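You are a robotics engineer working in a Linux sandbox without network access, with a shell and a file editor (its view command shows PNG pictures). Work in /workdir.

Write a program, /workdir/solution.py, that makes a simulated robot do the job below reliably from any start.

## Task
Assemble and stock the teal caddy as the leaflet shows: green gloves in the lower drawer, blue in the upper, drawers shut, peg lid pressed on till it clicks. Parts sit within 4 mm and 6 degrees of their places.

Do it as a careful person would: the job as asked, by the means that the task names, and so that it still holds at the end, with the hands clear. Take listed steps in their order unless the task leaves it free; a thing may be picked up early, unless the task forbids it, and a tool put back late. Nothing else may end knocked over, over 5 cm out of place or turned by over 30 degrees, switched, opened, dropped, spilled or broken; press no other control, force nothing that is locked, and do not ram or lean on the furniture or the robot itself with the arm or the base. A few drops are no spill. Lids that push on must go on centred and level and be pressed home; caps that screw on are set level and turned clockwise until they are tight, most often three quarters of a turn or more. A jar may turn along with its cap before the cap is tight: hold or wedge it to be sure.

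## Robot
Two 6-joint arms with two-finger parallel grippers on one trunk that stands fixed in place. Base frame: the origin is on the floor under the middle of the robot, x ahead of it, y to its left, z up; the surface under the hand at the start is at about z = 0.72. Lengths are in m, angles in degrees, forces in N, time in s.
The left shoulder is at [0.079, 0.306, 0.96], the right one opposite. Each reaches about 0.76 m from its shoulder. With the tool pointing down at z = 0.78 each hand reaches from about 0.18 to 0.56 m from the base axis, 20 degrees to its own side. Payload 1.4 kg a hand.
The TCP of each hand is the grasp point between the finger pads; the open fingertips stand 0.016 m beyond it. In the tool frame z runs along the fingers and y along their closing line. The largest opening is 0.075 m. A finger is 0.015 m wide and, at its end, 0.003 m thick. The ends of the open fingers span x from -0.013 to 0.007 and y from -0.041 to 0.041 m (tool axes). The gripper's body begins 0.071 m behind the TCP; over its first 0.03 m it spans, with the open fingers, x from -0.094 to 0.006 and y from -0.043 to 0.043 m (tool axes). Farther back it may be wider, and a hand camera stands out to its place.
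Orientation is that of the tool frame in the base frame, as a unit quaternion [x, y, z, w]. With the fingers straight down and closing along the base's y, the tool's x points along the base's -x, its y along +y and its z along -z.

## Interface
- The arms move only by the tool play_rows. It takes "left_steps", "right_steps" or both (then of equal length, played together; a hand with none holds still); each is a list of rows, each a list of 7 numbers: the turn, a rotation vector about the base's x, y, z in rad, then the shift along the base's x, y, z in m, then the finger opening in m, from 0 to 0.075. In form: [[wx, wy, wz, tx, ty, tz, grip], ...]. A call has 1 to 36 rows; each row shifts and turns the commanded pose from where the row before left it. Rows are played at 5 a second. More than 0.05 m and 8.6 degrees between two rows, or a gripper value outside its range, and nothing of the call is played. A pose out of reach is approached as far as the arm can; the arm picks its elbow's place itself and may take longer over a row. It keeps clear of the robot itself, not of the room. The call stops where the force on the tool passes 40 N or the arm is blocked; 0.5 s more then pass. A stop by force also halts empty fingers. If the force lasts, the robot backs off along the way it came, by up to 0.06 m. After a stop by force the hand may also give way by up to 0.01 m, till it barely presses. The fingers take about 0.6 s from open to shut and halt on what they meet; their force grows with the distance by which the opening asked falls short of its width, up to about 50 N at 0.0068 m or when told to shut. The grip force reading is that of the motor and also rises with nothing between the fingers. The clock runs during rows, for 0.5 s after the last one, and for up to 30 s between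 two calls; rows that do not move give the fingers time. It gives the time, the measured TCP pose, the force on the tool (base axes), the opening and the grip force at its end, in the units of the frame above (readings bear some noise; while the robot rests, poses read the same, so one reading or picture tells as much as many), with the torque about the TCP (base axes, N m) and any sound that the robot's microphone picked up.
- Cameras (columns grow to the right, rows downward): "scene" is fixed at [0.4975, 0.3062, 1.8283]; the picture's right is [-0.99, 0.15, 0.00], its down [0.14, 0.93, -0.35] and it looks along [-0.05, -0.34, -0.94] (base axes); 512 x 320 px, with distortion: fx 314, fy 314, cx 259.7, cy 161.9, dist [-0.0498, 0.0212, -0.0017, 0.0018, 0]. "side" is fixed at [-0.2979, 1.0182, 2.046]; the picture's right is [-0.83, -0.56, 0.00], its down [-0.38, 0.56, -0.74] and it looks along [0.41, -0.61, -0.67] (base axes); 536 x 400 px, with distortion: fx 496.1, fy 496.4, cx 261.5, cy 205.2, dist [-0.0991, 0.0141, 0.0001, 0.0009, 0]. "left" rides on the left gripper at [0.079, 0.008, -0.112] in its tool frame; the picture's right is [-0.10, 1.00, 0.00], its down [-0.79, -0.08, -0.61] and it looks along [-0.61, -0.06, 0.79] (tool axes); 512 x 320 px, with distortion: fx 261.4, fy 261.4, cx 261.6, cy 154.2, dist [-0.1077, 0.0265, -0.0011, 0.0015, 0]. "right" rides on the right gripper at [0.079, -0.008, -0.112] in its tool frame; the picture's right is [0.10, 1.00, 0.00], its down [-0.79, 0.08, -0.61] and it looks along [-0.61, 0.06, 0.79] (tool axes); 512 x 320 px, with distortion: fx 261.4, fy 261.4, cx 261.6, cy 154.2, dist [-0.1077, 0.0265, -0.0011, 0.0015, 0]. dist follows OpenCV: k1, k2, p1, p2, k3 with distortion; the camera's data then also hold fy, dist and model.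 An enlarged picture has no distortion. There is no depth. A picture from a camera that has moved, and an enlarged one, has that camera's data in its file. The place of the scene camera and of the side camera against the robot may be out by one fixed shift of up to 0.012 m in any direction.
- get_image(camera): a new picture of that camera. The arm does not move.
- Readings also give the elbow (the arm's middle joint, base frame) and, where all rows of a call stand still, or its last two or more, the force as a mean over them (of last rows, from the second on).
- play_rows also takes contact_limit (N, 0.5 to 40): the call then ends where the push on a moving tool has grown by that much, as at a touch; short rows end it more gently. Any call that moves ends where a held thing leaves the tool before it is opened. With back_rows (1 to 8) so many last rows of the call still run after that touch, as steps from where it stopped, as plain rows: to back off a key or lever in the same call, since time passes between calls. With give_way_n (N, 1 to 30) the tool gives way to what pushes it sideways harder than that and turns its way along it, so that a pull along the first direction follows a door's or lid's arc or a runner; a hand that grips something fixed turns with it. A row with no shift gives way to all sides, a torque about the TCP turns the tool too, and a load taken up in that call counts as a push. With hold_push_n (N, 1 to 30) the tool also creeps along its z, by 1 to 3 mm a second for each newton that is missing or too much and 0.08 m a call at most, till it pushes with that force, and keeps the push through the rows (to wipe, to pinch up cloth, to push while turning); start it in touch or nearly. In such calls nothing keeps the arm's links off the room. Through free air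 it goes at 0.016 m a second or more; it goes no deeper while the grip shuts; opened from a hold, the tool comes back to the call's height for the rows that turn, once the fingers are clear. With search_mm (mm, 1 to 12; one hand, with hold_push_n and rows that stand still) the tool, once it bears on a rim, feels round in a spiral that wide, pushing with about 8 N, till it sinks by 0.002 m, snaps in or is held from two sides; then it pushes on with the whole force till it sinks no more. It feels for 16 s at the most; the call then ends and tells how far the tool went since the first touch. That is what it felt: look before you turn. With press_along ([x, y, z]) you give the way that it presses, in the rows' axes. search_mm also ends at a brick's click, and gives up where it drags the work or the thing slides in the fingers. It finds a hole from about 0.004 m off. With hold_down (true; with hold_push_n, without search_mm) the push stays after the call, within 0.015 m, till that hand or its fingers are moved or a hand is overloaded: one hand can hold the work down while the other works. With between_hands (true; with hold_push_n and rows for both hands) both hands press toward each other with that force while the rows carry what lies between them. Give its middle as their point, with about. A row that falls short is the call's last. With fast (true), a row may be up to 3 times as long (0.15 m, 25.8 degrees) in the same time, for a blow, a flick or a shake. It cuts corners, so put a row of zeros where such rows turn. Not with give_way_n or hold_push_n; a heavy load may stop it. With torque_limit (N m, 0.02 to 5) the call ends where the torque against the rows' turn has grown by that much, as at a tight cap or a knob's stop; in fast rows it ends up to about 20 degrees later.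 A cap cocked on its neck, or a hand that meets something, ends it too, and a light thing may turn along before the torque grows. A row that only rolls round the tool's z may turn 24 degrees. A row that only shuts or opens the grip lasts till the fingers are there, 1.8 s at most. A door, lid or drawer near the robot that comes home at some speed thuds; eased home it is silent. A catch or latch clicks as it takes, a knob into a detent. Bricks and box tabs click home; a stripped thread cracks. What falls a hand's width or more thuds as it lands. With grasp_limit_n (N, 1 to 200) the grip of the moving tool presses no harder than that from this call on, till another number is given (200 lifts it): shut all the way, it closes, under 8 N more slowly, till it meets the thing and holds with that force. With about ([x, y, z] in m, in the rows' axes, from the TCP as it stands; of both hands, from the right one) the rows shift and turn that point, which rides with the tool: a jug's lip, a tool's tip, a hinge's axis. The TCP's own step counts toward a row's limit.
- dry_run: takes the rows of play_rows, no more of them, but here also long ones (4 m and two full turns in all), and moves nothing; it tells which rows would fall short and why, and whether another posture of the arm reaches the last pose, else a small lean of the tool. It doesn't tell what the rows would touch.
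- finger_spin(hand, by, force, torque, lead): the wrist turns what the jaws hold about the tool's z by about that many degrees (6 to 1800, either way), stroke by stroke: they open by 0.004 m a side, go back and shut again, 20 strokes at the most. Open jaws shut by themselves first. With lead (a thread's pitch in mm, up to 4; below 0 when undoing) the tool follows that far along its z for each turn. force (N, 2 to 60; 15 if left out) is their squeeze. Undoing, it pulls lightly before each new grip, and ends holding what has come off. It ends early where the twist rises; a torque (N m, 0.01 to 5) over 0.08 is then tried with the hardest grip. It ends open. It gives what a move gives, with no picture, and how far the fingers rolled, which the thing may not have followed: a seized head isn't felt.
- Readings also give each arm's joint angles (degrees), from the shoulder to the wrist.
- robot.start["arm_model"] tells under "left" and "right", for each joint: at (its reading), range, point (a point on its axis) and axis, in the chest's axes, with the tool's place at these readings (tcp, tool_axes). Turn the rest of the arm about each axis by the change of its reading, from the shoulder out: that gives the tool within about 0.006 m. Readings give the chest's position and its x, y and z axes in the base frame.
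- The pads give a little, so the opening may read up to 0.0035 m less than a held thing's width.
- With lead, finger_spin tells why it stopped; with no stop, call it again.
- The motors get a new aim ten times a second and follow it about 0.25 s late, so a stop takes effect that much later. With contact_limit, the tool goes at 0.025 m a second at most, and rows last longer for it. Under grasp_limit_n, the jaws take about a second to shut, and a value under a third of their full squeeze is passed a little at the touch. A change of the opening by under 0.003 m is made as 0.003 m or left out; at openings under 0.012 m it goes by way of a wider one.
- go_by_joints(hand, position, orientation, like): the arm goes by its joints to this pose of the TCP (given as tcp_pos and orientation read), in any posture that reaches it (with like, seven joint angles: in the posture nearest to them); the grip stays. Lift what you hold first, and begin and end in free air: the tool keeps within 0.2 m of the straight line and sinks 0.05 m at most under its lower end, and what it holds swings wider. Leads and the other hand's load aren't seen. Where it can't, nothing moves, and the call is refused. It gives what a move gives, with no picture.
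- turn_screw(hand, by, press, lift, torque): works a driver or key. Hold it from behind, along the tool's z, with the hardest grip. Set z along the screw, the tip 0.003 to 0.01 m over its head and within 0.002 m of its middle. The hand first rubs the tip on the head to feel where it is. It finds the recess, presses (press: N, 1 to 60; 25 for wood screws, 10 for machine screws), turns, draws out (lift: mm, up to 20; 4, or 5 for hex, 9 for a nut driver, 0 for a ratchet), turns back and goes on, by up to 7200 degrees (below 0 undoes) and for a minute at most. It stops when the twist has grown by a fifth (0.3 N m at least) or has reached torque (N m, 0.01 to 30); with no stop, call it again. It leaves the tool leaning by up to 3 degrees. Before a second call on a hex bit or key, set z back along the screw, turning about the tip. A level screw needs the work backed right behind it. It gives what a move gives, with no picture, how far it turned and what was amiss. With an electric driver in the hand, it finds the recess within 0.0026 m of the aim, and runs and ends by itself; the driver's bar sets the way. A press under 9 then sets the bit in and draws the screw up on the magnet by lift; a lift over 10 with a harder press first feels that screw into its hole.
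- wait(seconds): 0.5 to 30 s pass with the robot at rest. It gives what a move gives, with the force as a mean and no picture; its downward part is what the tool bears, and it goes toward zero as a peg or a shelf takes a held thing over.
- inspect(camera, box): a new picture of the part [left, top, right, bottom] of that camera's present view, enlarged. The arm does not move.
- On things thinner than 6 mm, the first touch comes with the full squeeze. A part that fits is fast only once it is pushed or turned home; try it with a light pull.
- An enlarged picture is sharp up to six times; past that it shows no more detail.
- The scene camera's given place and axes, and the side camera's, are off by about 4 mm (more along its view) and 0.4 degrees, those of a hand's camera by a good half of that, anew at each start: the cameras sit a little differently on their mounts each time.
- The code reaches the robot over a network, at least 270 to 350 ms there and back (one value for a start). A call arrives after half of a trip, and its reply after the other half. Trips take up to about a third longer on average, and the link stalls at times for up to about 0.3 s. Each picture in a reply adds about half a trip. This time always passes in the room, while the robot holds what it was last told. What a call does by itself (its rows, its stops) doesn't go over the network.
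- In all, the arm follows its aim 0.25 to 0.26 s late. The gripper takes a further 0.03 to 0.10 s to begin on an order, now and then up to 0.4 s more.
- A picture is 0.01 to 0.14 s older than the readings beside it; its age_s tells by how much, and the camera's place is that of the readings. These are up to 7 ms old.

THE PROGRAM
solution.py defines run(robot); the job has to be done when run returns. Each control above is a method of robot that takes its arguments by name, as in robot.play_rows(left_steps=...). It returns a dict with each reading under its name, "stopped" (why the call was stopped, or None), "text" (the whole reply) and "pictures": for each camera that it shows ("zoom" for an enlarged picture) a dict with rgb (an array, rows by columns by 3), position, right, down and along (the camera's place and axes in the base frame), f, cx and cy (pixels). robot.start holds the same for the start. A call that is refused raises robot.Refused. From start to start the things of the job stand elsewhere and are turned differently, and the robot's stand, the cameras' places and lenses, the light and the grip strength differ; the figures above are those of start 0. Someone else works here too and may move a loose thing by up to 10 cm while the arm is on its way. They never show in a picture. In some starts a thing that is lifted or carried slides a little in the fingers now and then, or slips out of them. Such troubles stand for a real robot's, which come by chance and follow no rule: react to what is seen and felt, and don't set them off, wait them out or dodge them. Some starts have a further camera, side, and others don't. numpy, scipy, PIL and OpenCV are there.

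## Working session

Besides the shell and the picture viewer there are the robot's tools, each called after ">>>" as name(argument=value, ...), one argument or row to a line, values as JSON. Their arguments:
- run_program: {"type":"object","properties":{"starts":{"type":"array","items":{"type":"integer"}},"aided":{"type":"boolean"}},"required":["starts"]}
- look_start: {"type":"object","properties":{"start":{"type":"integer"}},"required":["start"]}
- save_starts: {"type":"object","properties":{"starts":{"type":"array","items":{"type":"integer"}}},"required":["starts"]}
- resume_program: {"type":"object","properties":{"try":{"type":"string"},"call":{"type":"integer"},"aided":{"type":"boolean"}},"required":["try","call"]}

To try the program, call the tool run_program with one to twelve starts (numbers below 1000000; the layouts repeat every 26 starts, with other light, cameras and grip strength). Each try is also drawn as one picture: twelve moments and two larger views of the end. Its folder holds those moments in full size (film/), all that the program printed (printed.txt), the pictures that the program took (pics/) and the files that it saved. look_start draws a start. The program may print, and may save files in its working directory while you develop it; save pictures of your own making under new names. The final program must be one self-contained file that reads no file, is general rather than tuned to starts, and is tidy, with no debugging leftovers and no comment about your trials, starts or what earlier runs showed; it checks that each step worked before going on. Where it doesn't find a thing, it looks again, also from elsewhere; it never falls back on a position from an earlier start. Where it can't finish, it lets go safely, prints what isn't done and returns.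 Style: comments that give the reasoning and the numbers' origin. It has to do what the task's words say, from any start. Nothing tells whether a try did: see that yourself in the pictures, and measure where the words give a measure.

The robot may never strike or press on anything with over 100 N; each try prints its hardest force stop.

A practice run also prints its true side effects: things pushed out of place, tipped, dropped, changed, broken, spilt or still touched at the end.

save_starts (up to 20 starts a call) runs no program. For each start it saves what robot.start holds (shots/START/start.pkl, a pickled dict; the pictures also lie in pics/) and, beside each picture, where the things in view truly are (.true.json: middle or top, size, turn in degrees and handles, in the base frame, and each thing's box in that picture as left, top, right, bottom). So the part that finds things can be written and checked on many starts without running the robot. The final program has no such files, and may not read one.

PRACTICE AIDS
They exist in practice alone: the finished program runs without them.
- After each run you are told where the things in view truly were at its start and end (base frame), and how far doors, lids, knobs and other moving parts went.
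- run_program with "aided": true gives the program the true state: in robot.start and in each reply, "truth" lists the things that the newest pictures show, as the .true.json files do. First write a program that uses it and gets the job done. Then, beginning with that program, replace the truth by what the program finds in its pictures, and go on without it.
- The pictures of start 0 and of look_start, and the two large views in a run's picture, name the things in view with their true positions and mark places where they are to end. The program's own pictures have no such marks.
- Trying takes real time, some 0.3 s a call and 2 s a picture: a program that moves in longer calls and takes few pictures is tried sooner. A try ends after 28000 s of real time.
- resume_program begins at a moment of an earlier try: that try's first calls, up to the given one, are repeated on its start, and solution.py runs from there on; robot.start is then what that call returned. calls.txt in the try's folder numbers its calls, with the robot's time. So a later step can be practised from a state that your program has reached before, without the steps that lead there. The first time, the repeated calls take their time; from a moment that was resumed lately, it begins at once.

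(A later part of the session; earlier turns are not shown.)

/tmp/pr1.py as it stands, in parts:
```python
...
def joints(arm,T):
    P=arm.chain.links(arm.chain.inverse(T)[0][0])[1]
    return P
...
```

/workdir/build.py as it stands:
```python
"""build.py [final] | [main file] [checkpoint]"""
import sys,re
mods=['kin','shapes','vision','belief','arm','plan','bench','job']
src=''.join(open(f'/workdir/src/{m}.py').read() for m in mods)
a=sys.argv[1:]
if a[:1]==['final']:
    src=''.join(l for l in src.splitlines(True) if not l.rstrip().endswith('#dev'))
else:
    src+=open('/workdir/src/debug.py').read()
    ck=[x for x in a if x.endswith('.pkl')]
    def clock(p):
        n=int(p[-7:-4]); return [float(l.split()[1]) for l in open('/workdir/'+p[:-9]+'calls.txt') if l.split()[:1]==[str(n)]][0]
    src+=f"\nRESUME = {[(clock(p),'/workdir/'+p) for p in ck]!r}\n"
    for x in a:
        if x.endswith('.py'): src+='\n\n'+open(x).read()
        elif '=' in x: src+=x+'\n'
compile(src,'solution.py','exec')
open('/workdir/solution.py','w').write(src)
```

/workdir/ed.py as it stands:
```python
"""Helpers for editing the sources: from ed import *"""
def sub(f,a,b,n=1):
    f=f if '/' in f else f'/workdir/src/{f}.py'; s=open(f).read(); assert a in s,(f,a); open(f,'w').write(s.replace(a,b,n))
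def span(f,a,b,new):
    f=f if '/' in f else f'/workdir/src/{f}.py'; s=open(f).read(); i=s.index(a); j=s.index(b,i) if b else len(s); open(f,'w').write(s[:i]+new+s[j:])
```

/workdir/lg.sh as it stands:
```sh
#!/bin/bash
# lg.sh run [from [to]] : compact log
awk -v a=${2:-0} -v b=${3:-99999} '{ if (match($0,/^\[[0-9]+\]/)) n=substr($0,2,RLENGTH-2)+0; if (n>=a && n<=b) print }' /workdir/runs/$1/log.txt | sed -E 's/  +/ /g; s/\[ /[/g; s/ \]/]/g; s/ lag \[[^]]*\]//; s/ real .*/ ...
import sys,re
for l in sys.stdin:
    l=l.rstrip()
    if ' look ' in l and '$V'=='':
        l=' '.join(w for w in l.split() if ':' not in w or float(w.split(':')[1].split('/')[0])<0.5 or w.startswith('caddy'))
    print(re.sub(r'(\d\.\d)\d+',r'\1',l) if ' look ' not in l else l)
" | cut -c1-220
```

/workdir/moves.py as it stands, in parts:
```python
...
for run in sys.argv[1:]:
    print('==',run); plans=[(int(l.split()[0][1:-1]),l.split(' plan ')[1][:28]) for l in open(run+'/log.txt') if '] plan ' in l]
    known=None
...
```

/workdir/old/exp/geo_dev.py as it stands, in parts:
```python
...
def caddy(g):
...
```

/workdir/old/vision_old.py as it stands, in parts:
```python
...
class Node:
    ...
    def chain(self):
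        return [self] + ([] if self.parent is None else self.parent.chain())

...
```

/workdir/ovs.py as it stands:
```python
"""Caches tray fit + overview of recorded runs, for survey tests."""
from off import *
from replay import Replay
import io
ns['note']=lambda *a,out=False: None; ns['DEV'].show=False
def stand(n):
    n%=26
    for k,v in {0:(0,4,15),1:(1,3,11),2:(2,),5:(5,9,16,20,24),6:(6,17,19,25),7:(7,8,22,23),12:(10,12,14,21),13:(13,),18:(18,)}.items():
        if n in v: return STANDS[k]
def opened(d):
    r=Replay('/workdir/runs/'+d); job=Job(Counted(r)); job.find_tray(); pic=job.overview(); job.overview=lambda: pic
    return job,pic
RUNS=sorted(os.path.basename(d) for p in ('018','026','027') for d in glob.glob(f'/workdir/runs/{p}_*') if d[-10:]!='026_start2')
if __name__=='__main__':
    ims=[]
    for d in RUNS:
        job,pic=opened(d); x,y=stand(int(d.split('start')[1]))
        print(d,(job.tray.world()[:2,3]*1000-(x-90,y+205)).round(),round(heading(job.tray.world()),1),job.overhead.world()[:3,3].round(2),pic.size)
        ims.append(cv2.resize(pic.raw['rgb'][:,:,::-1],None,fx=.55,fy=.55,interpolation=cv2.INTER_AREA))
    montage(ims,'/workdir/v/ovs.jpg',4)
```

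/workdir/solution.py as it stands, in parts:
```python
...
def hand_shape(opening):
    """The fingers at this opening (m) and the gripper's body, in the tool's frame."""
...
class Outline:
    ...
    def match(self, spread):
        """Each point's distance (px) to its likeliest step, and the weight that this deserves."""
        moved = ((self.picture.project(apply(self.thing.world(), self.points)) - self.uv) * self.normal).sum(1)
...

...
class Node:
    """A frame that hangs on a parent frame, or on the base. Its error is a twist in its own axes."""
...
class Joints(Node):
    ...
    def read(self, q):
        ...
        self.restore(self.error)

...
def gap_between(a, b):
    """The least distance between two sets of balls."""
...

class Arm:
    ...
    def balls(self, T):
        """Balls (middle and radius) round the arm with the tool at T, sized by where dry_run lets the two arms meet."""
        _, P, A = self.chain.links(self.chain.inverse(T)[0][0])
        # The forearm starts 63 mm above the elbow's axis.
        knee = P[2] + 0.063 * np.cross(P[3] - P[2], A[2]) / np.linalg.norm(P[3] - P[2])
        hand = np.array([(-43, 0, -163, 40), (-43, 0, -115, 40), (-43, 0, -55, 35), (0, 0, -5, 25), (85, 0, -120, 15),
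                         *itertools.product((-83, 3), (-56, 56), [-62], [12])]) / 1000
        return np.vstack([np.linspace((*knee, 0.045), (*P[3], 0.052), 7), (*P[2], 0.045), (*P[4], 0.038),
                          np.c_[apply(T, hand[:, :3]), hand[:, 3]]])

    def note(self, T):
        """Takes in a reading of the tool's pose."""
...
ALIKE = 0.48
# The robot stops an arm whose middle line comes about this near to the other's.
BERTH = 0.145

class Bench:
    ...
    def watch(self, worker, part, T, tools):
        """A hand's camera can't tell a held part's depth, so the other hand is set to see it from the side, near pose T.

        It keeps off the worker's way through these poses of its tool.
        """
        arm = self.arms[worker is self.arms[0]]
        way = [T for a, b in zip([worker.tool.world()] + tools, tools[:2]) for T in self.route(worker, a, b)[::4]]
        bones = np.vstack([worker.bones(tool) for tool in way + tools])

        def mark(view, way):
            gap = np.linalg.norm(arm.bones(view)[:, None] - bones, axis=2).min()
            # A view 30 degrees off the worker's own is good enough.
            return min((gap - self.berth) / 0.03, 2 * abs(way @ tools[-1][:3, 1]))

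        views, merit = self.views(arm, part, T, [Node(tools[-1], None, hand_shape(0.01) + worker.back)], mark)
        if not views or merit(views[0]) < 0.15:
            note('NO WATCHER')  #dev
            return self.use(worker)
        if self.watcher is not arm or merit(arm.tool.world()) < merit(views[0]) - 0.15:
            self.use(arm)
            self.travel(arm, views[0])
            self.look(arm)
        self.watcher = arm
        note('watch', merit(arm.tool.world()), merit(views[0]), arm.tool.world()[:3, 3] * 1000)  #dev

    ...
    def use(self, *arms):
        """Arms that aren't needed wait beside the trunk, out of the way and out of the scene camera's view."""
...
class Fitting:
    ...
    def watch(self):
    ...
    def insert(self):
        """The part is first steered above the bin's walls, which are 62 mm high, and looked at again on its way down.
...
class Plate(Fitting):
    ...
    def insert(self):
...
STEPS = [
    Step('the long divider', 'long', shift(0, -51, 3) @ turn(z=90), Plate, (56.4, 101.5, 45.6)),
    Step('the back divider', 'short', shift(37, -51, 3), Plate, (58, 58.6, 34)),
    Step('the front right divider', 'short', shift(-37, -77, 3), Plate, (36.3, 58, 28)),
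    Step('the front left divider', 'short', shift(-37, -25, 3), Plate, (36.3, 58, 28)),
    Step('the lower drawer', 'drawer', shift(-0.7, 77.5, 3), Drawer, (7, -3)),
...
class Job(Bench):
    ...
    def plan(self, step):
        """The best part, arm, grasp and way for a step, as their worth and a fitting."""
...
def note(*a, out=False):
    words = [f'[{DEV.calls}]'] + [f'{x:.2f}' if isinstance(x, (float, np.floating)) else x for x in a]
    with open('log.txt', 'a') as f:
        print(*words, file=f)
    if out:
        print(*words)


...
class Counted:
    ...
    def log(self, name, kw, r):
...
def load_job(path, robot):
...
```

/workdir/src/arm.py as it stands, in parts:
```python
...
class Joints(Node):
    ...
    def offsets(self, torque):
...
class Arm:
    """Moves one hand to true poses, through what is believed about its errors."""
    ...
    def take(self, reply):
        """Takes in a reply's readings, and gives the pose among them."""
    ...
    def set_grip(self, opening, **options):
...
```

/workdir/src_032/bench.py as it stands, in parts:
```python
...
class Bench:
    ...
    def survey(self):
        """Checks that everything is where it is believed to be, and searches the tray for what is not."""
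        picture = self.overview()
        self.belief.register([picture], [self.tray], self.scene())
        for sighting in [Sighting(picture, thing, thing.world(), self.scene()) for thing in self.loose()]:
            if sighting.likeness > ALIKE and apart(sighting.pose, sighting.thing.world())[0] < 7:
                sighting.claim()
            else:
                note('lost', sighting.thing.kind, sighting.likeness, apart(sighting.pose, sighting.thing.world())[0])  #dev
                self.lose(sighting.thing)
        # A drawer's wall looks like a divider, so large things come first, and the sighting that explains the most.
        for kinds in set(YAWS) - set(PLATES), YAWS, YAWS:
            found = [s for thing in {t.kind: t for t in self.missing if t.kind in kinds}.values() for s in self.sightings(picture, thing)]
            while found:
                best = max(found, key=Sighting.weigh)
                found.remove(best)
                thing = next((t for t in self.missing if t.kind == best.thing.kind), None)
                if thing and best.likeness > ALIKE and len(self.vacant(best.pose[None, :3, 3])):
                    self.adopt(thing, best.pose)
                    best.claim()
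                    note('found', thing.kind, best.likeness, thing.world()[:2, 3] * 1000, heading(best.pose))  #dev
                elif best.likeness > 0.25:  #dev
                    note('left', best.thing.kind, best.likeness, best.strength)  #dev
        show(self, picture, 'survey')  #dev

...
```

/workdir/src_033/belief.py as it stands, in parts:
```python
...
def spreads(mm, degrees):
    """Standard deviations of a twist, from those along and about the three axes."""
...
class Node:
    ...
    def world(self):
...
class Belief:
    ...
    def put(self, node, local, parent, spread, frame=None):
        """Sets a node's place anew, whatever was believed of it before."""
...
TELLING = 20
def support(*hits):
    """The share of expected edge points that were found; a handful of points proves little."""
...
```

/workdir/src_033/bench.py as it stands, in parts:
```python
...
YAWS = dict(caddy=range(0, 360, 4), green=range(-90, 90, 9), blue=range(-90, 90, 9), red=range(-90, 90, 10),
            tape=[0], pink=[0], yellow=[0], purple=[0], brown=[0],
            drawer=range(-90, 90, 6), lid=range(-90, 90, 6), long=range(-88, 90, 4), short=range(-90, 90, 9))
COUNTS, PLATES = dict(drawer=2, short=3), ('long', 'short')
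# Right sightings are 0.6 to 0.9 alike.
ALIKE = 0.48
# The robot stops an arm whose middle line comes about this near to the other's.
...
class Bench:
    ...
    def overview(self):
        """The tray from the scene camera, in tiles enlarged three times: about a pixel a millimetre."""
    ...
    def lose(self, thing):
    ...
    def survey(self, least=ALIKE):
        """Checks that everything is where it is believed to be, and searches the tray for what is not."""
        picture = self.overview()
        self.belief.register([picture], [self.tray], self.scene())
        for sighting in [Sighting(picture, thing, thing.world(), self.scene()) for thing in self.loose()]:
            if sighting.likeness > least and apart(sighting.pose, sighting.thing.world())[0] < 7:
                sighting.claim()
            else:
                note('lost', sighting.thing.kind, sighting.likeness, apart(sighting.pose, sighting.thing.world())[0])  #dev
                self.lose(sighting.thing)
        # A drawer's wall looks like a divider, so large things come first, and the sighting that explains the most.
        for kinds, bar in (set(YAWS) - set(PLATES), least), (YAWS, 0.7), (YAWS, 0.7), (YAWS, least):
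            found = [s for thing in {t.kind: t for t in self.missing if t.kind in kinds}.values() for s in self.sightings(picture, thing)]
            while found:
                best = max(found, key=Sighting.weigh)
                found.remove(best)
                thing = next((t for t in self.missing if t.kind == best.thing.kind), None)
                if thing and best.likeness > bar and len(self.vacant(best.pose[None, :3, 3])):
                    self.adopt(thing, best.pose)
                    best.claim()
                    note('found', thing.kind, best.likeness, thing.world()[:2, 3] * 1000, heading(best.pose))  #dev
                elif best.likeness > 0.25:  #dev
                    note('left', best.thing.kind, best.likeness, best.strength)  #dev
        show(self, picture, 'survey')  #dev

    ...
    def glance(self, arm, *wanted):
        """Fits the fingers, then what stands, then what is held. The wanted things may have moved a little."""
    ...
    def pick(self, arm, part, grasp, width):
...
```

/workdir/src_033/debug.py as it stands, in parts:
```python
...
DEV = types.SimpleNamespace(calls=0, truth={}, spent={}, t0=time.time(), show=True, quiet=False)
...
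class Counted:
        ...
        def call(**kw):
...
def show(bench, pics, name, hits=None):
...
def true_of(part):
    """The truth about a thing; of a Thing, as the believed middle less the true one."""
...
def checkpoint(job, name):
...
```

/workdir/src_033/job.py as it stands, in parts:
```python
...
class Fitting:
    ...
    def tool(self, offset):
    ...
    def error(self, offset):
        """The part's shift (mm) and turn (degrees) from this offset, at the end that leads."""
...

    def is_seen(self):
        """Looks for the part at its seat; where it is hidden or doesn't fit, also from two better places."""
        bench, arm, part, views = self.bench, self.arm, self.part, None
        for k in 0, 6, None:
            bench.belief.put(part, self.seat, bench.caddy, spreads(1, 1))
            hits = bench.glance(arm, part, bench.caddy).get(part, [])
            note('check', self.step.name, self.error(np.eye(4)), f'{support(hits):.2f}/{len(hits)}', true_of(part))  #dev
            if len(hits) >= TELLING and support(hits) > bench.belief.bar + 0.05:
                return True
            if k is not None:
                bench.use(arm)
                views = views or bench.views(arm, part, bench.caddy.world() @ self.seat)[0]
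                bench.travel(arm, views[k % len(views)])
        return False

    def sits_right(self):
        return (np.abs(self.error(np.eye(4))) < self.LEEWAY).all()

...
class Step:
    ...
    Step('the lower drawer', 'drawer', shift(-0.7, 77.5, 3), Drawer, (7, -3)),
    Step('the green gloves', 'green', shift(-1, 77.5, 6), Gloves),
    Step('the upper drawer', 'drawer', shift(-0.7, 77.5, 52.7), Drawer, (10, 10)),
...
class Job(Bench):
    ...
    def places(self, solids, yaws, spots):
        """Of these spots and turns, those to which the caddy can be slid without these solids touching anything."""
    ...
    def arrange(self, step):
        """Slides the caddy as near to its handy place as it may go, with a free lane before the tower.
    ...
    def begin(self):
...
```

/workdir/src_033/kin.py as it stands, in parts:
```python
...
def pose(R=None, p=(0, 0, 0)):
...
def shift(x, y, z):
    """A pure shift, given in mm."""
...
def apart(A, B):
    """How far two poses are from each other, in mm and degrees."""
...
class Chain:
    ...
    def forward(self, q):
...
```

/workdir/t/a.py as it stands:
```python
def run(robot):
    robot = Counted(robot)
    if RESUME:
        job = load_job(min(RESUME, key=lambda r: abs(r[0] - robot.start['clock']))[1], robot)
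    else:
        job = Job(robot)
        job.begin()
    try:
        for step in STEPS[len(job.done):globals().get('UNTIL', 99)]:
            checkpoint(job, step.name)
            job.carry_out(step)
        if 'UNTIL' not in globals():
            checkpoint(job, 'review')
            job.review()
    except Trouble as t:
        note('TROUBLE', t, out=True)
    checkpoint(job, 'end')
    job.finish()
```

```bash
cd /workdir; cat > /tmp/e1.py <<'E'
from ed import *
sub('arm',"np.linspace((*knee, 0.045), (*P[3], 0.052), 7), (*P[2], 0.045), (*P[4], 0.038),","np.linspace((*knee, 0.068), (*P[3], 0.056), 7), (*P[2], 0.06), (*P[4], 0.046),")
sub('bench','''# The robot stops an arm whose middle line comes about this near to the other's.
BERTH = 0.145''','''# The arms keep this far apart, for the steering that isn't planned; a stop by the robot widens it.
BERTH = 0.03''')
span('bench','        bones = np.vstack([worker.bones','        if self.watcher is not arm or','''        balls = np.vstack([worker.balls(tool) for tool in way + tools])

        def mark(view, way):
            # A view 30 degrees off the worker's own is good enough.
            return 2 * abs(way @ tools[-1][:3, 1]) if gap_between(arm.balls(view), balls) > self.berth else -1

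        views, merit = self.views(arm, part, T, [Node(tools[-1], None, hand_shape(0.01) + worker.back)], mark)
        if not views or merit(views[0]) < 0.05:
            note('NO WATCHER')  #dev
            return self.use(worker)
''')
E
python3 /tmp/e1.py; python3 build.py t/a.py; cat > /tmp/w2.py <<'E'
import sys,re,glob; sys.path.insert(0,'/workdir')
src=sys.argv[1]
exec(open(src).read().replace("open('log.txt', 'a')","open('/tmp/log.txt','a')"))
for d in sys.argv[2:]:
    out=[]
    for l in open(d+'/log.txt'):
        m=re.match(r'\[(\d+)\] checkpoint the',l)
        if not m: continue
        job=load_job(f'{d}/ck{int(m.group(1)):03d}.pkl',None); job.berth=BERTH
        step=STEPS[len(job.done)]
        if step.kind in('green','blue','long','drawer','lid','tape'): continue
        v,f=job.plan(step)
        if f is None: out.append('noplan'); continue
        got=[]
        def travel(arm,goal): got.append(goal); raise StopIteration
        job.travel=travel; job.use=lambda *a: None; job.watcher=None
        vs=job.views
        def views(*a):
            r=vs(*a); got.append(r[1](r[0][0])); return r
        job.views=views
        try: f.watch()
        except StopIteration: pass
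        out.append(f'{step.kind}:{got[0]:.2f}')
    print(d[-3:],*out)
E
(python3 /tmp/w2.py solution.py runs/033_start{208,210,215,217} &  cp -r src src_new; cp src_033/*.py src/; cp solution.py /tmp/new.py; sleep 3; python3 build.py t/a.py; cp solution.py /tmp/old.py; cp src_new/*.py src/; rm -r src_new; python3 /tmp/w2.py /tmp/old.py runs/033_start{208,210,215,217} | sed 's/^/old /'; wait); python3 build.py t/a.py
```

```text
208 short:0.22 short:0.48 short:0.28 purple:0.61 yellow:0.60 brown:0.68 red:0.43 pink:0.40
210 short:0.23 short:0.48 short:0.33 purple:0.47 yellow:0.61 brown:0.63 red:0.28 pink:0.27
215 noplan
217 short:0.25 short:0.49 short:0.37 purple:0.66 yellow:0.62 brown:0.68 red:0.42 pink:0.34
old 208 short:0.22 short:0.46 short:0.28 purple:0.61 yellow:0.60 brown:0.68 red:0.43 pink:0.40
old 210 short:0.23 short:0.48 short:0.33 purple:0.47 yellow:0.54 brown:0.63 red:0.28 pink:0.30
old 215 noplan
old 217 short:0.25 short:0.49 short:0.32 purple:0.62 yellow:0.62 brown:0.68 red:0.42 pink:0.34
```

```bash
cd /workdir; cat slips.py; python3 slips.py runs/032_* runs/033_* 2>&1 | cut -c1-260; grep -h "left the tool" runs/03*/log.txt | grep -v TROUBLE | cut -c1-260
```

```text
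"""slips.py runs...: in-hand changes and moves of loose things (from truth) in runs"""
import sys,re,pickle,numpy as np
sys.path.insert(0,'/workdir')
from replay import records
for run in sys.argv[1:]:
    print('==',run); step=None; last=None
    for l in open(run+'/log.txt'):
        if '] plan ' in l: step=l.split(' plan ')[1][:24]; last=None
        m=re.search(r'in hand \[([^\]]*)\]',l)
        if m:
            v=np.array(m.group(1).split(),float)
            if last is None and (abs(v[[0,2]]).max()>6 or abs(v[4])>5) or last is not None and (abs(v-last)[[0,2]].max()>3 or abs(v-last)[4]>3): print('  ',l.split()[0],step,last,'->',v)
            last=v
        if ('reconsider' in l and float(l.split()[-1])>max(.58,float(l.split()[-2])+.12)) or ' lost ' in l or 'TROUBLE' in l or 'rub' in l: print('  ',step,l.strip()[:150])
== runs/032_start182
   [121] the back divider right 1 [ 2.35 -0.06 -5.35  0.13 -0.54 -0.  ] -> [-1.42 -0.05 -2.75  0.09 -0.54 -0.04]
   the back divider right 1 [121]   rub 1.50
   the front left divider r [187] TROUBLE the part is not seen, or neither arm can bring it to its place
   the front left divider r [197] TROUBLE the part is not seen, or neither arm can bring it to its place
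   the front left divider r [203] TROUBLE the part is not seen, or neither arm can bring it to its place
   the front left divider r [209] TROUBLE the part is not seen, or neither arm can bring it to its place
   the front left divider r [215] TROUBLE the part is not seen, or neither arm can bring it to its place
   the front left divider r [221] TROUBLE the part is not seen, or neither arm can bring it to its place
   the front left divider r [221] TROUBLE the lower drawer could not be fitted
== runs/032_start183
   the front left divider r [159]   reconsider short 0.39 0.59
   the front left divider r [161] TROUBLE the short is not where it was
   the front left divider r [169] lost short 0.42 13.29
   the front left divider r [200] TROUBLE the part is not seen, or neither arm can bring it to its place
   the front left divider r [208] TROUBLE the part is not seen, or neither arm can bring it to its place
   the front left divider r [212] TROUBLE the part is not seen, or neither arm can bring it to its place
   the front left divider r [216] TROUBLE the part is not seen, or neither arm can bring it to its place
   the front left divider r [220] TROUBLE the part is not seen, or neither arm can bring it to its place
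   the front left divider r [224] TROUBLE the part is not seen, or neither arm can bring it to its place
   the front left divider r [224] TROUBLE the lower drawer could not be fitted
== runs/032_start184
   the long divider right 0 [68]   rub 1.50
== runs/032_start187
   the front left divider l [174] TROUBLE the part is not seen, or neither arm can bring it to its place
   the front left divider l [183] TROUBLE the part is not seen, or neither arm can bring it to its place
   the front left divider l [187] TROUBLE the part is not seen, or neither arm can bring it to its place
   the front left divider l [191] TROUBLE the part is not seen, or neither arm can bring it to its place
   the front left divider l [195] TROUBLE the part is not seen, or neither arm can bring it to its place
   the front left divider l [199] TROUBLE the part is not seen, or neither arm can bring it to its place
   the front left divider l [199] TROUBLE the lower drawer could not be fitted
== runs/032_start188
   the long divider right 0 [72]   rub 1.50
   the long divider right 0 [75]   rub 2.50
   the long divider right 0 [78]   rub 3.50
   [137] the back divider right 1 [ 0.79  0.11 -0.72 -0.05  0.27  0.09] -> [-0.38  0.08 -4.01 -0.06 -0.28  0.09]
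   [140] the back divider right 1 [-0.38  0.08 -4.01 -0.06 -0.28  0.09] -> [ 4.84  0.07 -4.33 -0.08  0.29  0.08]
   the lower drawer left 1. [214] TROUBLE the left arm was stopped: stopped in row 10 (left hand): the held thing left the tool; the commanded pose is now the measured one
   the green gloves left -1 [263] TROUBLE the drawer is not where it was
   the green gloves left -1 [269] lost drawer 0.09 23.36
== runs/032_start189
   the front left divider r [173] TROUBLE the part is not seen, or neither arm can bring it to its place
   the front left divider r [181] TROUBLE the part is not seen, or neither arm can bring it to its place
   the front left divider r [185] TROUBLE the part is not seen, or neither arm can bring it to its place
   the front left divider r [189] TROUBLE the part is not seen, or neither arm can bring it to its place
   the front left divider r [193] TROUBLE the part is not seen, or neither arm can bring it to its place
   the front left divider r [197] TROUBLE the part is not seen, or neither arm can bring it to its place
   the front left divider r [197] TROUBLE the lower drawer could not be fitted
== runs/032_start190
   the front left divider l [172] TROUBLE the part is not seen, or neither arm can bring it to its place
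   the front left divider l [181] TROUBLE the part is not seen, or neither arm can bring it to its place
   the front left divider l [185] TROUBLE the part is not seen, or neither arm can bring it to its place
   the front left divider l [189] TROUBLE the part is not seen, or neither arm can bring it to its place
   the front left divider l [193] TROUBLE the part is not seen, or neither arm can bring it to its place
   the front left divider l [197] TROUBLE the part is not seen, or neither arm can bring it to its place
   the front left divider l [197] TROUBLE the lower drawer could not be fitted
== runs/032_start192
   the long divider right 0 [37] TROUBLE the right arm was stopped: stopped in row 16 (right hand): the held thing left the tool; the commanded pose is now the measured one
   the long divider right 0 [54] TROUBLE the part is not seen, or neither arm can bring it to its place
   the long divider right 0 [62] TROUBLE the part is not seen, or neither arm can bring it to its place
   the long divider right 0 [68] TROUBLE the part is not seen, or neither arm can bring it to its place
   the long divider right 0 [74] TROUBLE the part is not seen, or neither arm can bring it to its place
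   the long divider right 0 [80] TROUBLE the part is not seen, or neither arm can bring it to its place
   the long divider right 0 [80] TROUBLE the long divider could not be fitted
== runs/032_start195
== runs/032_start196
   the pink bottle right 1. [436]   reconsider pink 0.50 0.64
== runs/032_start199
   the back divider right 1 [123]   rub 1.50
   the green gloves left -0 [233]   reconsider green 0.43 0.90
   [295] the blue gloves right 0. [-2.69  0.07 -0.34 -0.11 -0.48  0.01] -> [-3.5   0.08 -0.97 -0.11  2.56  0.03]
   [299] the blue gloves right 0. [-3.35  0.07 -1.28 -0.11  2.65  0.06] -> [-2.03  0.1  -1.19 -0.19 -0.47  0.02]
   [368] the tape roll right 1.18 [-2.63  0.04  0.01 -0.05  3.94  0.19] -> [-2.28  0.07 -0.12 -0.04 19.51  0.19]
   the pink bottle right 1. [519]   reconsider pink 0.50 0.64
   [536] the pink bottle right 1. [-0.63 -0.03 -4.02  0.22 -2.05 -0.33] -> [-0.87 -0.02 -2.33  0.22  0.99 -0.35]
   the pink bottle right 1. [560] TROUBLE the right arm was stopped: row 3 (row 3: the arm would meet the other arm; short by 0.005 m and 0.0 degrees)
== runs/032_start200
== runs/033_start208
   the blue gloves left 0.6 [285] TROUBLE the tape is not where it was
   the blue gloves left 0.6 [293] lost tape 0.01 5.97
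== runs/033_start209
   [235] the upper drawer left 1. None -> [-0.06 -0.03  3.69 -0.26  6.79 -0.37]
   the pink bottle right 1. [467] TROUBLE the right arm was stopped: stopped in row 9 (right hand): the held thing left the tool; the commanded pose is now the measured one
== runs/033_start210
   the back divider right 1 [119]   rub 1.50
   the back divider right 1 [122]   rub 2.50
   the back divider right 1 [125]   rub 3.50
   the blue gloves right 0. [300] TROUBLE the tape is not where it was
   the blue gloves right 0. [306] lost tape 0.01 11.78
   the pink bottle right 1. [528]   reconsider pink 0.49 0.64
== runs/033_start211
   the lower drawer left 1. [183] TROUBLE the drawer is not where it was
   the upper drawer left 1. [251] TROUBLE the drawer is not where it was
   the upper drawer left 1. [261] lost drawer 0.53 15.63
   the pink bottle right 1. [514]   reconsider pink 0.48 0.61
== runs/033_start212
== runs/033_start213
   the lower drawer left 0. [156] TROUBLE the left arm was stopped: stopped in row 7 (left hand): the held thing left the tool; the commanded pose is now the measured one
   [487] the pink bottle right 1. [-2.96 -0.03  2.34  0.07  1.41 -0.1 ] -> [ 0.93 -0.05  4.46  0.06  1.53 -0.09]
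== runs/033_start214
   the back divider right 1 [120]   rub 1.50
   the back divider right 1 [123]   rub 2.50
   the back divider right 1 [126]   rub 3.50
   the back divider right 1 [143]   rub 1.50
   the back divider right 1 [146]   rub 2.50
   the back divider right 1 [149]   rub 3.50
   the pink bottle right 1. [538]   reconsider pink 0.49 0.63
== runs/033_start215
   the back divider right 1 [136] TROUBLE the part is not seen in its place
   the back divider right 0 [162]   rub 1.50
   the back divider right 0 [165]   rub 2.50
   the back divider right 0 [168]   rub 3.50
   the back divider right 0 [179]   rub 1.50
   the back divider right 0 [182]   rub 2.50
   the back divider right 0 [185]   rub 3.50
   the back divider right 0 [205]   rub 1.50
   the back divider right 0 [208]   rub 2.50
   the back divider right 0 [211]   rub 3.50
   the back divider right 0 [216] TROUBLE the divider does not go into its slots
   the back divider right 0 [247]   rub 1.50
   the back divider right 0 [250]   rub 2.50
   the back divider right 0 [253]   rub 3.50
   the back divider right 0 [273]   rub 1.50
   the back divider right 0 [276]   rub 2.50
   the back divider right 0 [279]   rub 3.50
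   the back divider right 0 [299]   rub 1.50
   the back divider right 0 [302]   rub 2.50
   the back divider right 0 [305]   rub 3.50
   the back divider right 0 [310] TROUBLE the divider does not go into its slots
   the back divider right 0 [343]   rub 1.50
   the back divider right 0 [346]   rub 2.50
   the back divider right 0 [349]   rub 3.50
   the back divider right 0 [369]   rub 1.50
   the back divider right 0 [372]   rub 2.50
   the back divider right 0 [375]   rub 3.50
   the back divider right 0 [395]   rub 1.50
   the back divider right 0 [398]   rub 2.50
   the back divider right 0 [401]   rub 3.50
   the back divider right 0 [406] TROUBLE the divider does not go into its slots
   the back divider right 0 [457]   rub 1.50
   the back divider right 0 [460]   rub 2.50
   the back divider right 0 [463]   rub 3.50
   the back divider right 0 [483]   rub 1.50
   the back divider right 0 [486]   rub 2.50
   the back divider right 0 [489]   rub 3.50
   the back divider right 0 [509]   rub 1.50
   the back divider right 0 [512]   rub 2.50
   the back divider right 0 [515]   rub 3.50
   the back divider right 0 [520] TROUBLE the divider does not go into its slots
   the back divider right 0 [551]   rub 1.50
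   the back divider right 0 [554]   rub 2.50
   the back divider right 0 [557]   rub 3.50
   the back divider right 0 [577]   rub 1.50
   the back divider right 0 [580]   rub 2.50
   the back divider right 0 [583]   rub 3.50
   the back divider right 0 [600]   rub 1.50
   the back divider right 0 [603]   rub 2.50
   the back divider right 0 [606]   rub 3.50
   the back divider right 0 [611] TROUBLE the divider does not go into its slots
   the back divider right 0 [611] TROUBLE the back divider could not be fitted
== runs/033_start216
   the back divider right 0 [108]   reconsider short 0.34 0.90
   the back divider right 0 [120]   rub 1.50
   the back divider right 0 [123]   rub 2.50
== runs/033_start217
   the upper drawer left 1. [239] TROUBLE the drawer is not where it was
   the upper drawer left 1. [249] lost drawer 0.31 16.90
   the yellow tub right 1.3 [442] TROUBLE the right arm was stopped: row 2 (row 2: the arm would meet the other arm; short by 0.003 m and 0.0 degrees)
   the yellow tub right 1.3 [446] TROUBLE the left arm was stopped: stopped in row 2 (left hand): the arm was blocked (arm near the other arm); the commanded pose is now the meas
== runs/033_start218
   the tape roll left 1.21  [310] TROUBLE the tape is not where it was
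   the tape roll left 1.21  [320] lost tape 0.01 14.80
== runs/033_start219
[213]   l tcp [583.15  90.25 872.44] lag [195.57 132.52  72.13] F [0.4, -0.3, 0.3] op 0.00 stopped in row 10 (left hand): the held thing left the tool; the commanded pose is now the measured one
[36]   r tcp [ 568.19 -162.16  892.24] lag [  3.12 -43.77  32.72] F [0.4, -0.7, -0.3] op 0.00 stopped in row 16 (right hand): the held thing left the tool; the commanded pose is now the measured one
[466]   r tcp [ 555.17 -346.89  873.1 ] lag [ -67.53 -229.04  -41.28] F [-0.9, 0.3, -0.4] op 0.00 stopped in row 9 (right hand): the held thing left the tool; the commanded pose is now the measured one
[155]   l tcp [505.99 165.34 869.92] lag [186.62 133.53  73.85] F [0.7, 0.0, 0.1] op 0.00 stopped in row 7 (left hand): the held thing left the tool; the commanded pose is now the measured one
```

```bash
cd /workdir; ./lg.sh 032_start192 40 62; ./lg.sh 033_start209 458 480; ls runs/032_start192 | head -50; cat shots/0/pics/000_scene.true.json | head -c 1500
```

```text
[40] r tcp [568.1 -162.3 892.2] F [0.4, -0.1, 0.1] op 20.0
[40] route top 997.1 ease 0.6
[41] l tcp [202.0 452.1 962.3] F [1.3, 1.3, 0.0] op 75.0
[42] r tcp [569.1 -163.0 914.0] F [-0.5, -0.8, -0.3] op 20.0
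[42] route top 967.1 ease 1.0
[43] r tcp [199.5 -449.0 961.6] F [0.0, -1.1, 0.1] op 20.0
[49] left long 0.4 2.5
[49] left long 0.4 2.4
[49] left long 0.4 2.3
[49] left long 0.4 2.3
[49] left long 0.4 2.1
[49] left long 0.4 2.5
[49] left long 0.4 2.4
[49] left long 0.4 2.3
[49] left long 0.4 2.3
[49] left long 0.4 2.1
[50] look right
[50] check the long divider [0. 0. 0. 0. 0. 0.] 0.0/0 off [-18 130 20] tilt 111
[50] route top 979.3 ease 1.0
[51] r tcp [468.2 -87.5 939.8] F [-1.5, -0.6, 0.0] op 20.0
[52] reconsider long 0.0 0.0
[52] look right caddy:0.83/222 long:0.01/42
[52] check the long divider [-0.0 0.1 -0.1 -0.0 0.0 0.0] 0.0/42 off [-18 130 20] tilt 111
[52] route top 939.9 ease 0.9
[53] r tcp [496.9 -131.0 937.7] F [-1.5, -0.9, -1.5] op 20.0
[54] reconsider long 0.0 0.1
[54] look right caddy:0.84/230 long:0.01/35
[54] check the long divider [0. -0.1 0.0 0.0 0.0 0.0] 0.0/35 off [-17 130 20] tilt 111
[54] TROUBLE the part is not seen, or neither arm can bring it to its place
[54] checkpoint trouble
[55] r tcp [496.6 -130.3 937.5] F [0.0, 0.8, 0.4] op 26.9
[55] route top 979.7 ease 0.9
[56] r tcp [198.6 -451.8 960.0] F [1.1, -0.2, 0.3] op 26.9
[62] left long 0.4 2.5
[62] left long 0.4 2.4
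[62] left long 0.4 2.3
[62] left long 0.4 2.2
[62] left long 0.4 2.1
[62] left long 0.4 2.5
[62] left long 0.4 2.4
[62] left long 0.4 2.3
[62] left long 0.4 2.2
[62] left long 0.4 2.1
[62] TROUBLE the part is not seen, or neither arm can bring it to its place
[62] checkpoint trouble
[458] l tcp [337.3 -73.5 937.8] F [0.6, -0.8, 0.2] op 16.2
[459] look left caddy:0.83/119
[459] watch 0.3 0.4 [335.3 -72.3 938.1]
[459] route top 959.5 ease 1.0
[460] r tcp [484.7 -435. 875.7] F [-0.1, -0.6, -0.1] op 39.6
[461] look right caddy:0.87/171 drawer:0.47/26 drawer:0.40/22 brown:0.46/20
[462] r tcp [480.9 -435.4 851.2] F [-0.3, 0.3, 0.7] op 39.6
[463] look right caddy:0.88/163 drawer:0.46/29 drawer:0.35/25
[464] r tcp [483.1 -431.2 829.4] F [0.5, -1.4, -0.3] op 39.6
[465] r tcp [482.5 -430.9 827.1] F [0.4, -0.3, -0.2] op 23.8
[465] route top 937.1 ease 1.0
[466] r tcp [555.1 -346.8 873.1] F [-0.9, 0.3, -0.4] op 0.0 stopped in row 9 (right hand): the held thing left the tool; the commanded pose is now the measured one
[467] r tcp [555.2 -347.3 873.3] F [0.3, -0.1, 0.2] op 0.0
[467] TROUBLE the right arm was stopped: stopped in row 9 (right hand): the held thing left the tool; the commanded pose is now the measured one
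[467] checkpoint trouble
[468] l tcp [336.9 -72.6 938.2] F [-0.2, 0.0, 0.2] op 23.1
[469] r tcp [555.2 -347.3 873.3] F [0.4, 0.0, 0.3] op 0.0
[470] r tcp [555.2 -347.6 873.1] F [-0.2, -0.3, -0.1] op 20.1
[470] route top 960.0 ease 1.0
[471] l tcp [201.6 453.6 957.1] F [1.0, -0.6, 0.1] op 23.1
[472] r tcp [555.3 -347.4 897.6] F [-1.2, -0.3, -1.3] op 20.1
[472] route top 960.0 ease 1.0
[473] r tcp [198.9 -449.0 960.0] F [1.5, -0.1, 0.6] op 20.1
[479] found pink 0.8 [526.8 -378.4] 0.0
[479] plan the pink bottle right 1.2 turn 0.0 last 0.0 at [0. 0. 106.] azimuth 20 tilt 55
[479] route top 1003.8 ease 1.0
[480] l tcp [294.1 -64.1 1007.5] F [-0.7, 0.7, -0.1] op 23.1
calls.txt
ck026.pkl
ck037.pkl
ck054.pkl
ck062.pkl
ck068.pkl
ck074.pkl
ck080.pkl
film
film.png
log.txt
looks.pkl
o009_survey.jpg
o011_left.jpg
o013_left.jpg
o015_left.jpg
o017_left.jpg
o020_right.jpg
o022_right.jpg
o024_right.jpg
o026_right.jpg
o029_left.jpg
o031_right.jpg
o033_right.jpg
o049_survey.jpg
o050_right.jpg
o052_right.jpg
o054_right.jpg
o062_survey.jpg
o068_survey.jpg
o074_survey.jpg
o080_survey.jpg
pics
printed.txt
replies.pkl
solution.py
{"time_s": 0.0, "things": [{"name": "long divider", "centre": [0.62, -0.26, 0.753], "size": [0.151, 0.004, 0.058], "yaw": 0.0, "tilt": 0, "foot_top_z": [0.724, 0.782], "box": [187, 120, 228, 133]}, {"name": "short divider", "centre": [0.455, -0.12, 0.747], "size": [0.004, 0.069, 0.046], "yaw": -90.0, "tilt": 0, "foot_top_z": [0.724, 0.77], "box": [245, 151, 265, 159]}, {"name": "short divider", "centre": [0.455, -0.162, 0.747], "size": [0.004, 0.069, 0.046], "yaw": -90.0, "tilt": 0, "foot_top_z": [0.724, 0.77], "box": [245, 141, 263, 148]}, {"name": "short divider", "centre": [0.455, -0.204, 0.747], "size": [0.004, 0.069, 0.046], "yaw": -90.0, "tilt": 0, "foot_top_z":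 [0.724, 0.77], "box": [243, 131, 261, 139]}, {"name": "white drawer", "centre": [0.615, 0.27, 0.746], "size": [0.095, 0.166, 0.044], "yaw": -90.0, "tilt": 0, "foot_top_z": [0.724, 0.768], "box": [195, 252, 248, 289]}, {"name": "white drawer", "centre": [0.615, 0.143, 0.746], "size": [0.095, 0.166, 0.044], "yaw": -90.0, "tilt": 0, "foot_top_z": [0.724, 0.768], "box": [193, 215, 243, 249]}, {"name": "green glove bundle", "centre": [0.43, 0.275, 0.734], "size": [0.055, 0.11, 0.02], "yaw": -90.0, "tilt": 0, "foot_top_z": [0.724, 0.744], "box": [261, 253, 295, 275]}, {"name": "blue glove bundle", "centre": [0.43, 0.18, 0.734], "size": [0.055, 0.11, 0.02], "yaw": -90.0, "tilt": 0, "foot_top_z": [0.724, 0.744], "box": [257, 226, 291, 246]}, {"name": "plaster tape roll", "centre": [0.405, 0.1, 0.736], "size": [0.049, 0.
```

```bash
cd /workdir; cat > /tmp/e1.py <<'E'
from ed import *
span('job','    def is_seen(self):','    def sits_right','''    def is_seen(self):
        """Looks for the part at its seat; where it is hidden or doesn't fit, also from two better places."""
        bench, arm, part, views, hits = self.bench, self.arm, self.part, None, []
        for k in 0, 6, None:
            bench.belief.put(part, self.seat, bench.caddy, spreads(1, 1))
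            # Deep in the bin few edges show, so views that tell too little are taken together.
            hits = np.r_[hits if len(hits) < TELLING else [], bench.glance(arm, part, bench.caddy).get(part, [])]
            note('check', self.step.name, self.error(np.eye(4)), f'{support(hits):.2f}/{len(hits)}', true_of(part))  #dev
            if (len(hits) >= TELLING or k is None) and support(hits) > bench.belief.bar + 0.05:
                return True
            if k is not None:
                bench.use(arm)
                views = views or bench.views(arm, part, bench.caddy.world() @ self.seat)[0]
                bench.travel(arm, views[k % len(views)])
        return False

''')
sub('bench','''# Right sightings are 0.6 to 0.9 alike.
ALIKE = 0.48''','''# Right sightings are 0.6 to 0.9 alike. Many an edge resembles a divider seen from above, so these have to be closer.
ALIKE, CLOSER = 0.48, 0.22''')
sub('bench','''            if sighting.likeness > least and apart(''','''            if sighting.likeness > least + CLOSER * (sighting.thing is not self.caddy) and apart(''')
sub('bench','''        for kinds, bar in (set(YAWS) - set(PLATES), least), (YAWS, 0.7), (YAWS, 0.7), (YAWS, least):''','''        for kinds in set(YAWS) - set(PLATES), YAWS, YAWS:''')
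sub('bench','''best.likeness > bar and len(''','''best.likeness > least + CLOSER * (thing.kind in PLATES) and len(''')
sub('job',"Step('the green gloves', 'green', shift(-1, 77.5, 6), Gloves)","Step('the green gloves', 'green', shift(1, 77.5, 6), Gloves)")
E
python3 /tmp/e1.py; grep -h "found" runs/033_*/log.txt | awk '{k=$3; if(!(k in m)||$4<m[k])m[k]=$4; s[k]+=$4;n[k]++} END{for(k in m)print k,m[k],s[k]/n[k]}'; cat sv.py | head -40
cat > t/drops.py <<'E'
def drop_hook(arm, row):
    """Lets the held thing go at this row of the next long call."""
    def play(rows, **options):
        if len(rows) < 7 or not arm.held:
            return Arm.play(arm, rows, **options)
        del arm.play
        k = min(row, len(rows) - 2)
        rows = [r if i < k else r[:6] + [min(arm.width + 0.014, 0.075)] for i, r in enumerate(rows[:k + 4])]
        Arm.play(arm, rows)
        Arm.play(arm, [[0] * 7] * 3)
        arm.command, arm.adrift = arm.take(arm.robot.wait(seconds=1)), False
        arm.command = arm.chain.forward(arm.joints.q)
        arm.aim, arm.way, arm.bias, arm.adrift = arm.joints.q, np.zeros(6), np.zeros(6), True
        note('DROPPED at row', k, 'of', len(rows))
        return 'the held thing left the tool'
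    arm.play = play


def truths(kind):
    return [(np.round(1000 * np.array(t['centre'])).astype(int).tolist(), t['yaw'], t['tilt']) for t in DEV.truth if dict(lid='peg lid').get(kind, kind) in t['name']]
E
cat > t/drop1.py <<'E'
def run(robot):
    rng = np.random.default_rng(int(abs(robot.start['left_tcp_pos'][1] * 1e4 + robot.start['right_tcp_pos'][2] * 1e6)))
    robot = Counted(robot)
    job = Job(robot)
    job.begin()
    job.arrange(STEPS[0])
    chosen = [STEPS[rng.choice([10, 11, 12, 13, 14])], STEPS[rng.choice([0, 1, 2])], STEPS[rng.choice([4, 5, 8, 9])]]
    for step in chosen:
        try:
            value, f = job.plan(step)
            if f is None:
                note('no plan', step.name, out=True)
                continue
            job.use(f.arm)
            job.pick(f.arm, f.part, f.grasp, f.width)
            source = f.part.world()[:3, 3]
            drop_hook(f.arm, int(rng.integers(3, 12)))
            job.travel(f.arm, f.tool(f.offsets[0] if len(f.offsets) > 2 else shift(0, 0, 90)))
        except Trouble as t:
            note('TROUBLE', t)
        try:
            where = f.part.world()
            if f.arm.held:
                job.lose(f.part)
            f.arm.set_grip(0.03)
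            show(job, job.overview(), 'survey')
            note('fell', step.kind, 'from', source * 1000, 'hand', where[:3, 3] * 1000, 'to', truths(step.kind), out=True)
            checkpoint(job, 'fell')
            t = min([t for t in DEV.truth if dict(lid='peg lid').get(step.kind, step.kind) in t['name']], key=lambda t: np.linalg.norm(t['centre'][:2] - where[:2, 3]) - (t['tilt'] > 3))
            arm = job.arms[int(t['centre'][1] < 0)]
            views = job.views(arm, f.part, pose(None, t['centre']) @ shift(0, 0, -15))[0]
            job.travel(arm, views[0])
            job.glance(arm)
            checkpoint(job, 'view')
        except (Trouble, IndexError, ValueError) as t:
            note('TROUBLE', t)
    job.use()
E
python3 build.py t/drops.py t/drop1.py
```

```text
tape 0.87 0.899333
brown 0.76 0.788333
purple 0.74 0.818333
lid 0.80 0.843333
red 0.67 0.771667
yellow 0.63 0.783333
pink 0.74 0.771538
short 0.55 0.874054
long 0.84 0.880833
caddy 0.59 0.679167
drawer 0.71 0.825185
blue 0.66 0.69
green 0.69 0.729167
"""sv.py [runs...]: offline survey on recorded pictures; compares with the layout"""
import os; os.environ['OMP_NUM_THREADS']=os.environ['OPENBLAS_NUM_THREADS']='1'
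from ovs import *
cv2.setNumThreads(0)
def one(d):
    log=[]; ns['note']=lambda *a,out=False: log.append(a)
    t=time.time(); job,pic=opened(d); job.survey()
    c=job.tray.world(); bad=[m.kind+' missing' for m in job.missing]; low=[]; es=[0]
    for a in log:
        if a[0]=='found':
            kind,score,p,h=a[1:5]; e=min(np.hypot(*(p-c[:2,3]*1000-np.subtract(q,(-90,205)))) for q in LAY[kind]); low.append((round(float(score),2),kind)); es.append(e)
            if e>9 or (len(YAWS[kind])>1 and abs((h+90)%180-90 if kind not in('drawer','caddy') else h)>4): bad.append(f'{kind} {score:.2f} off {e:.0f} {h:.0f}')
    return ' '.join(map(str,(d,'%.0fs'%(time.time()-t),*[f'{k}:{s}' for s,k in sorted(low)[:3]],bad or '',[(k,round(l,2),round(s,1)) for l,k,s in sorted([(float(a[2]),a[1],float(a[3])) for a in log if a[0]=='left'])[::-1][:2]],'err %.1f'%np.max(es))))
with multiprocessing.Pool(2) as p:
    for l in p.imap(one,sys.argv[1:] or RUNS): print(l,flush=True)
```

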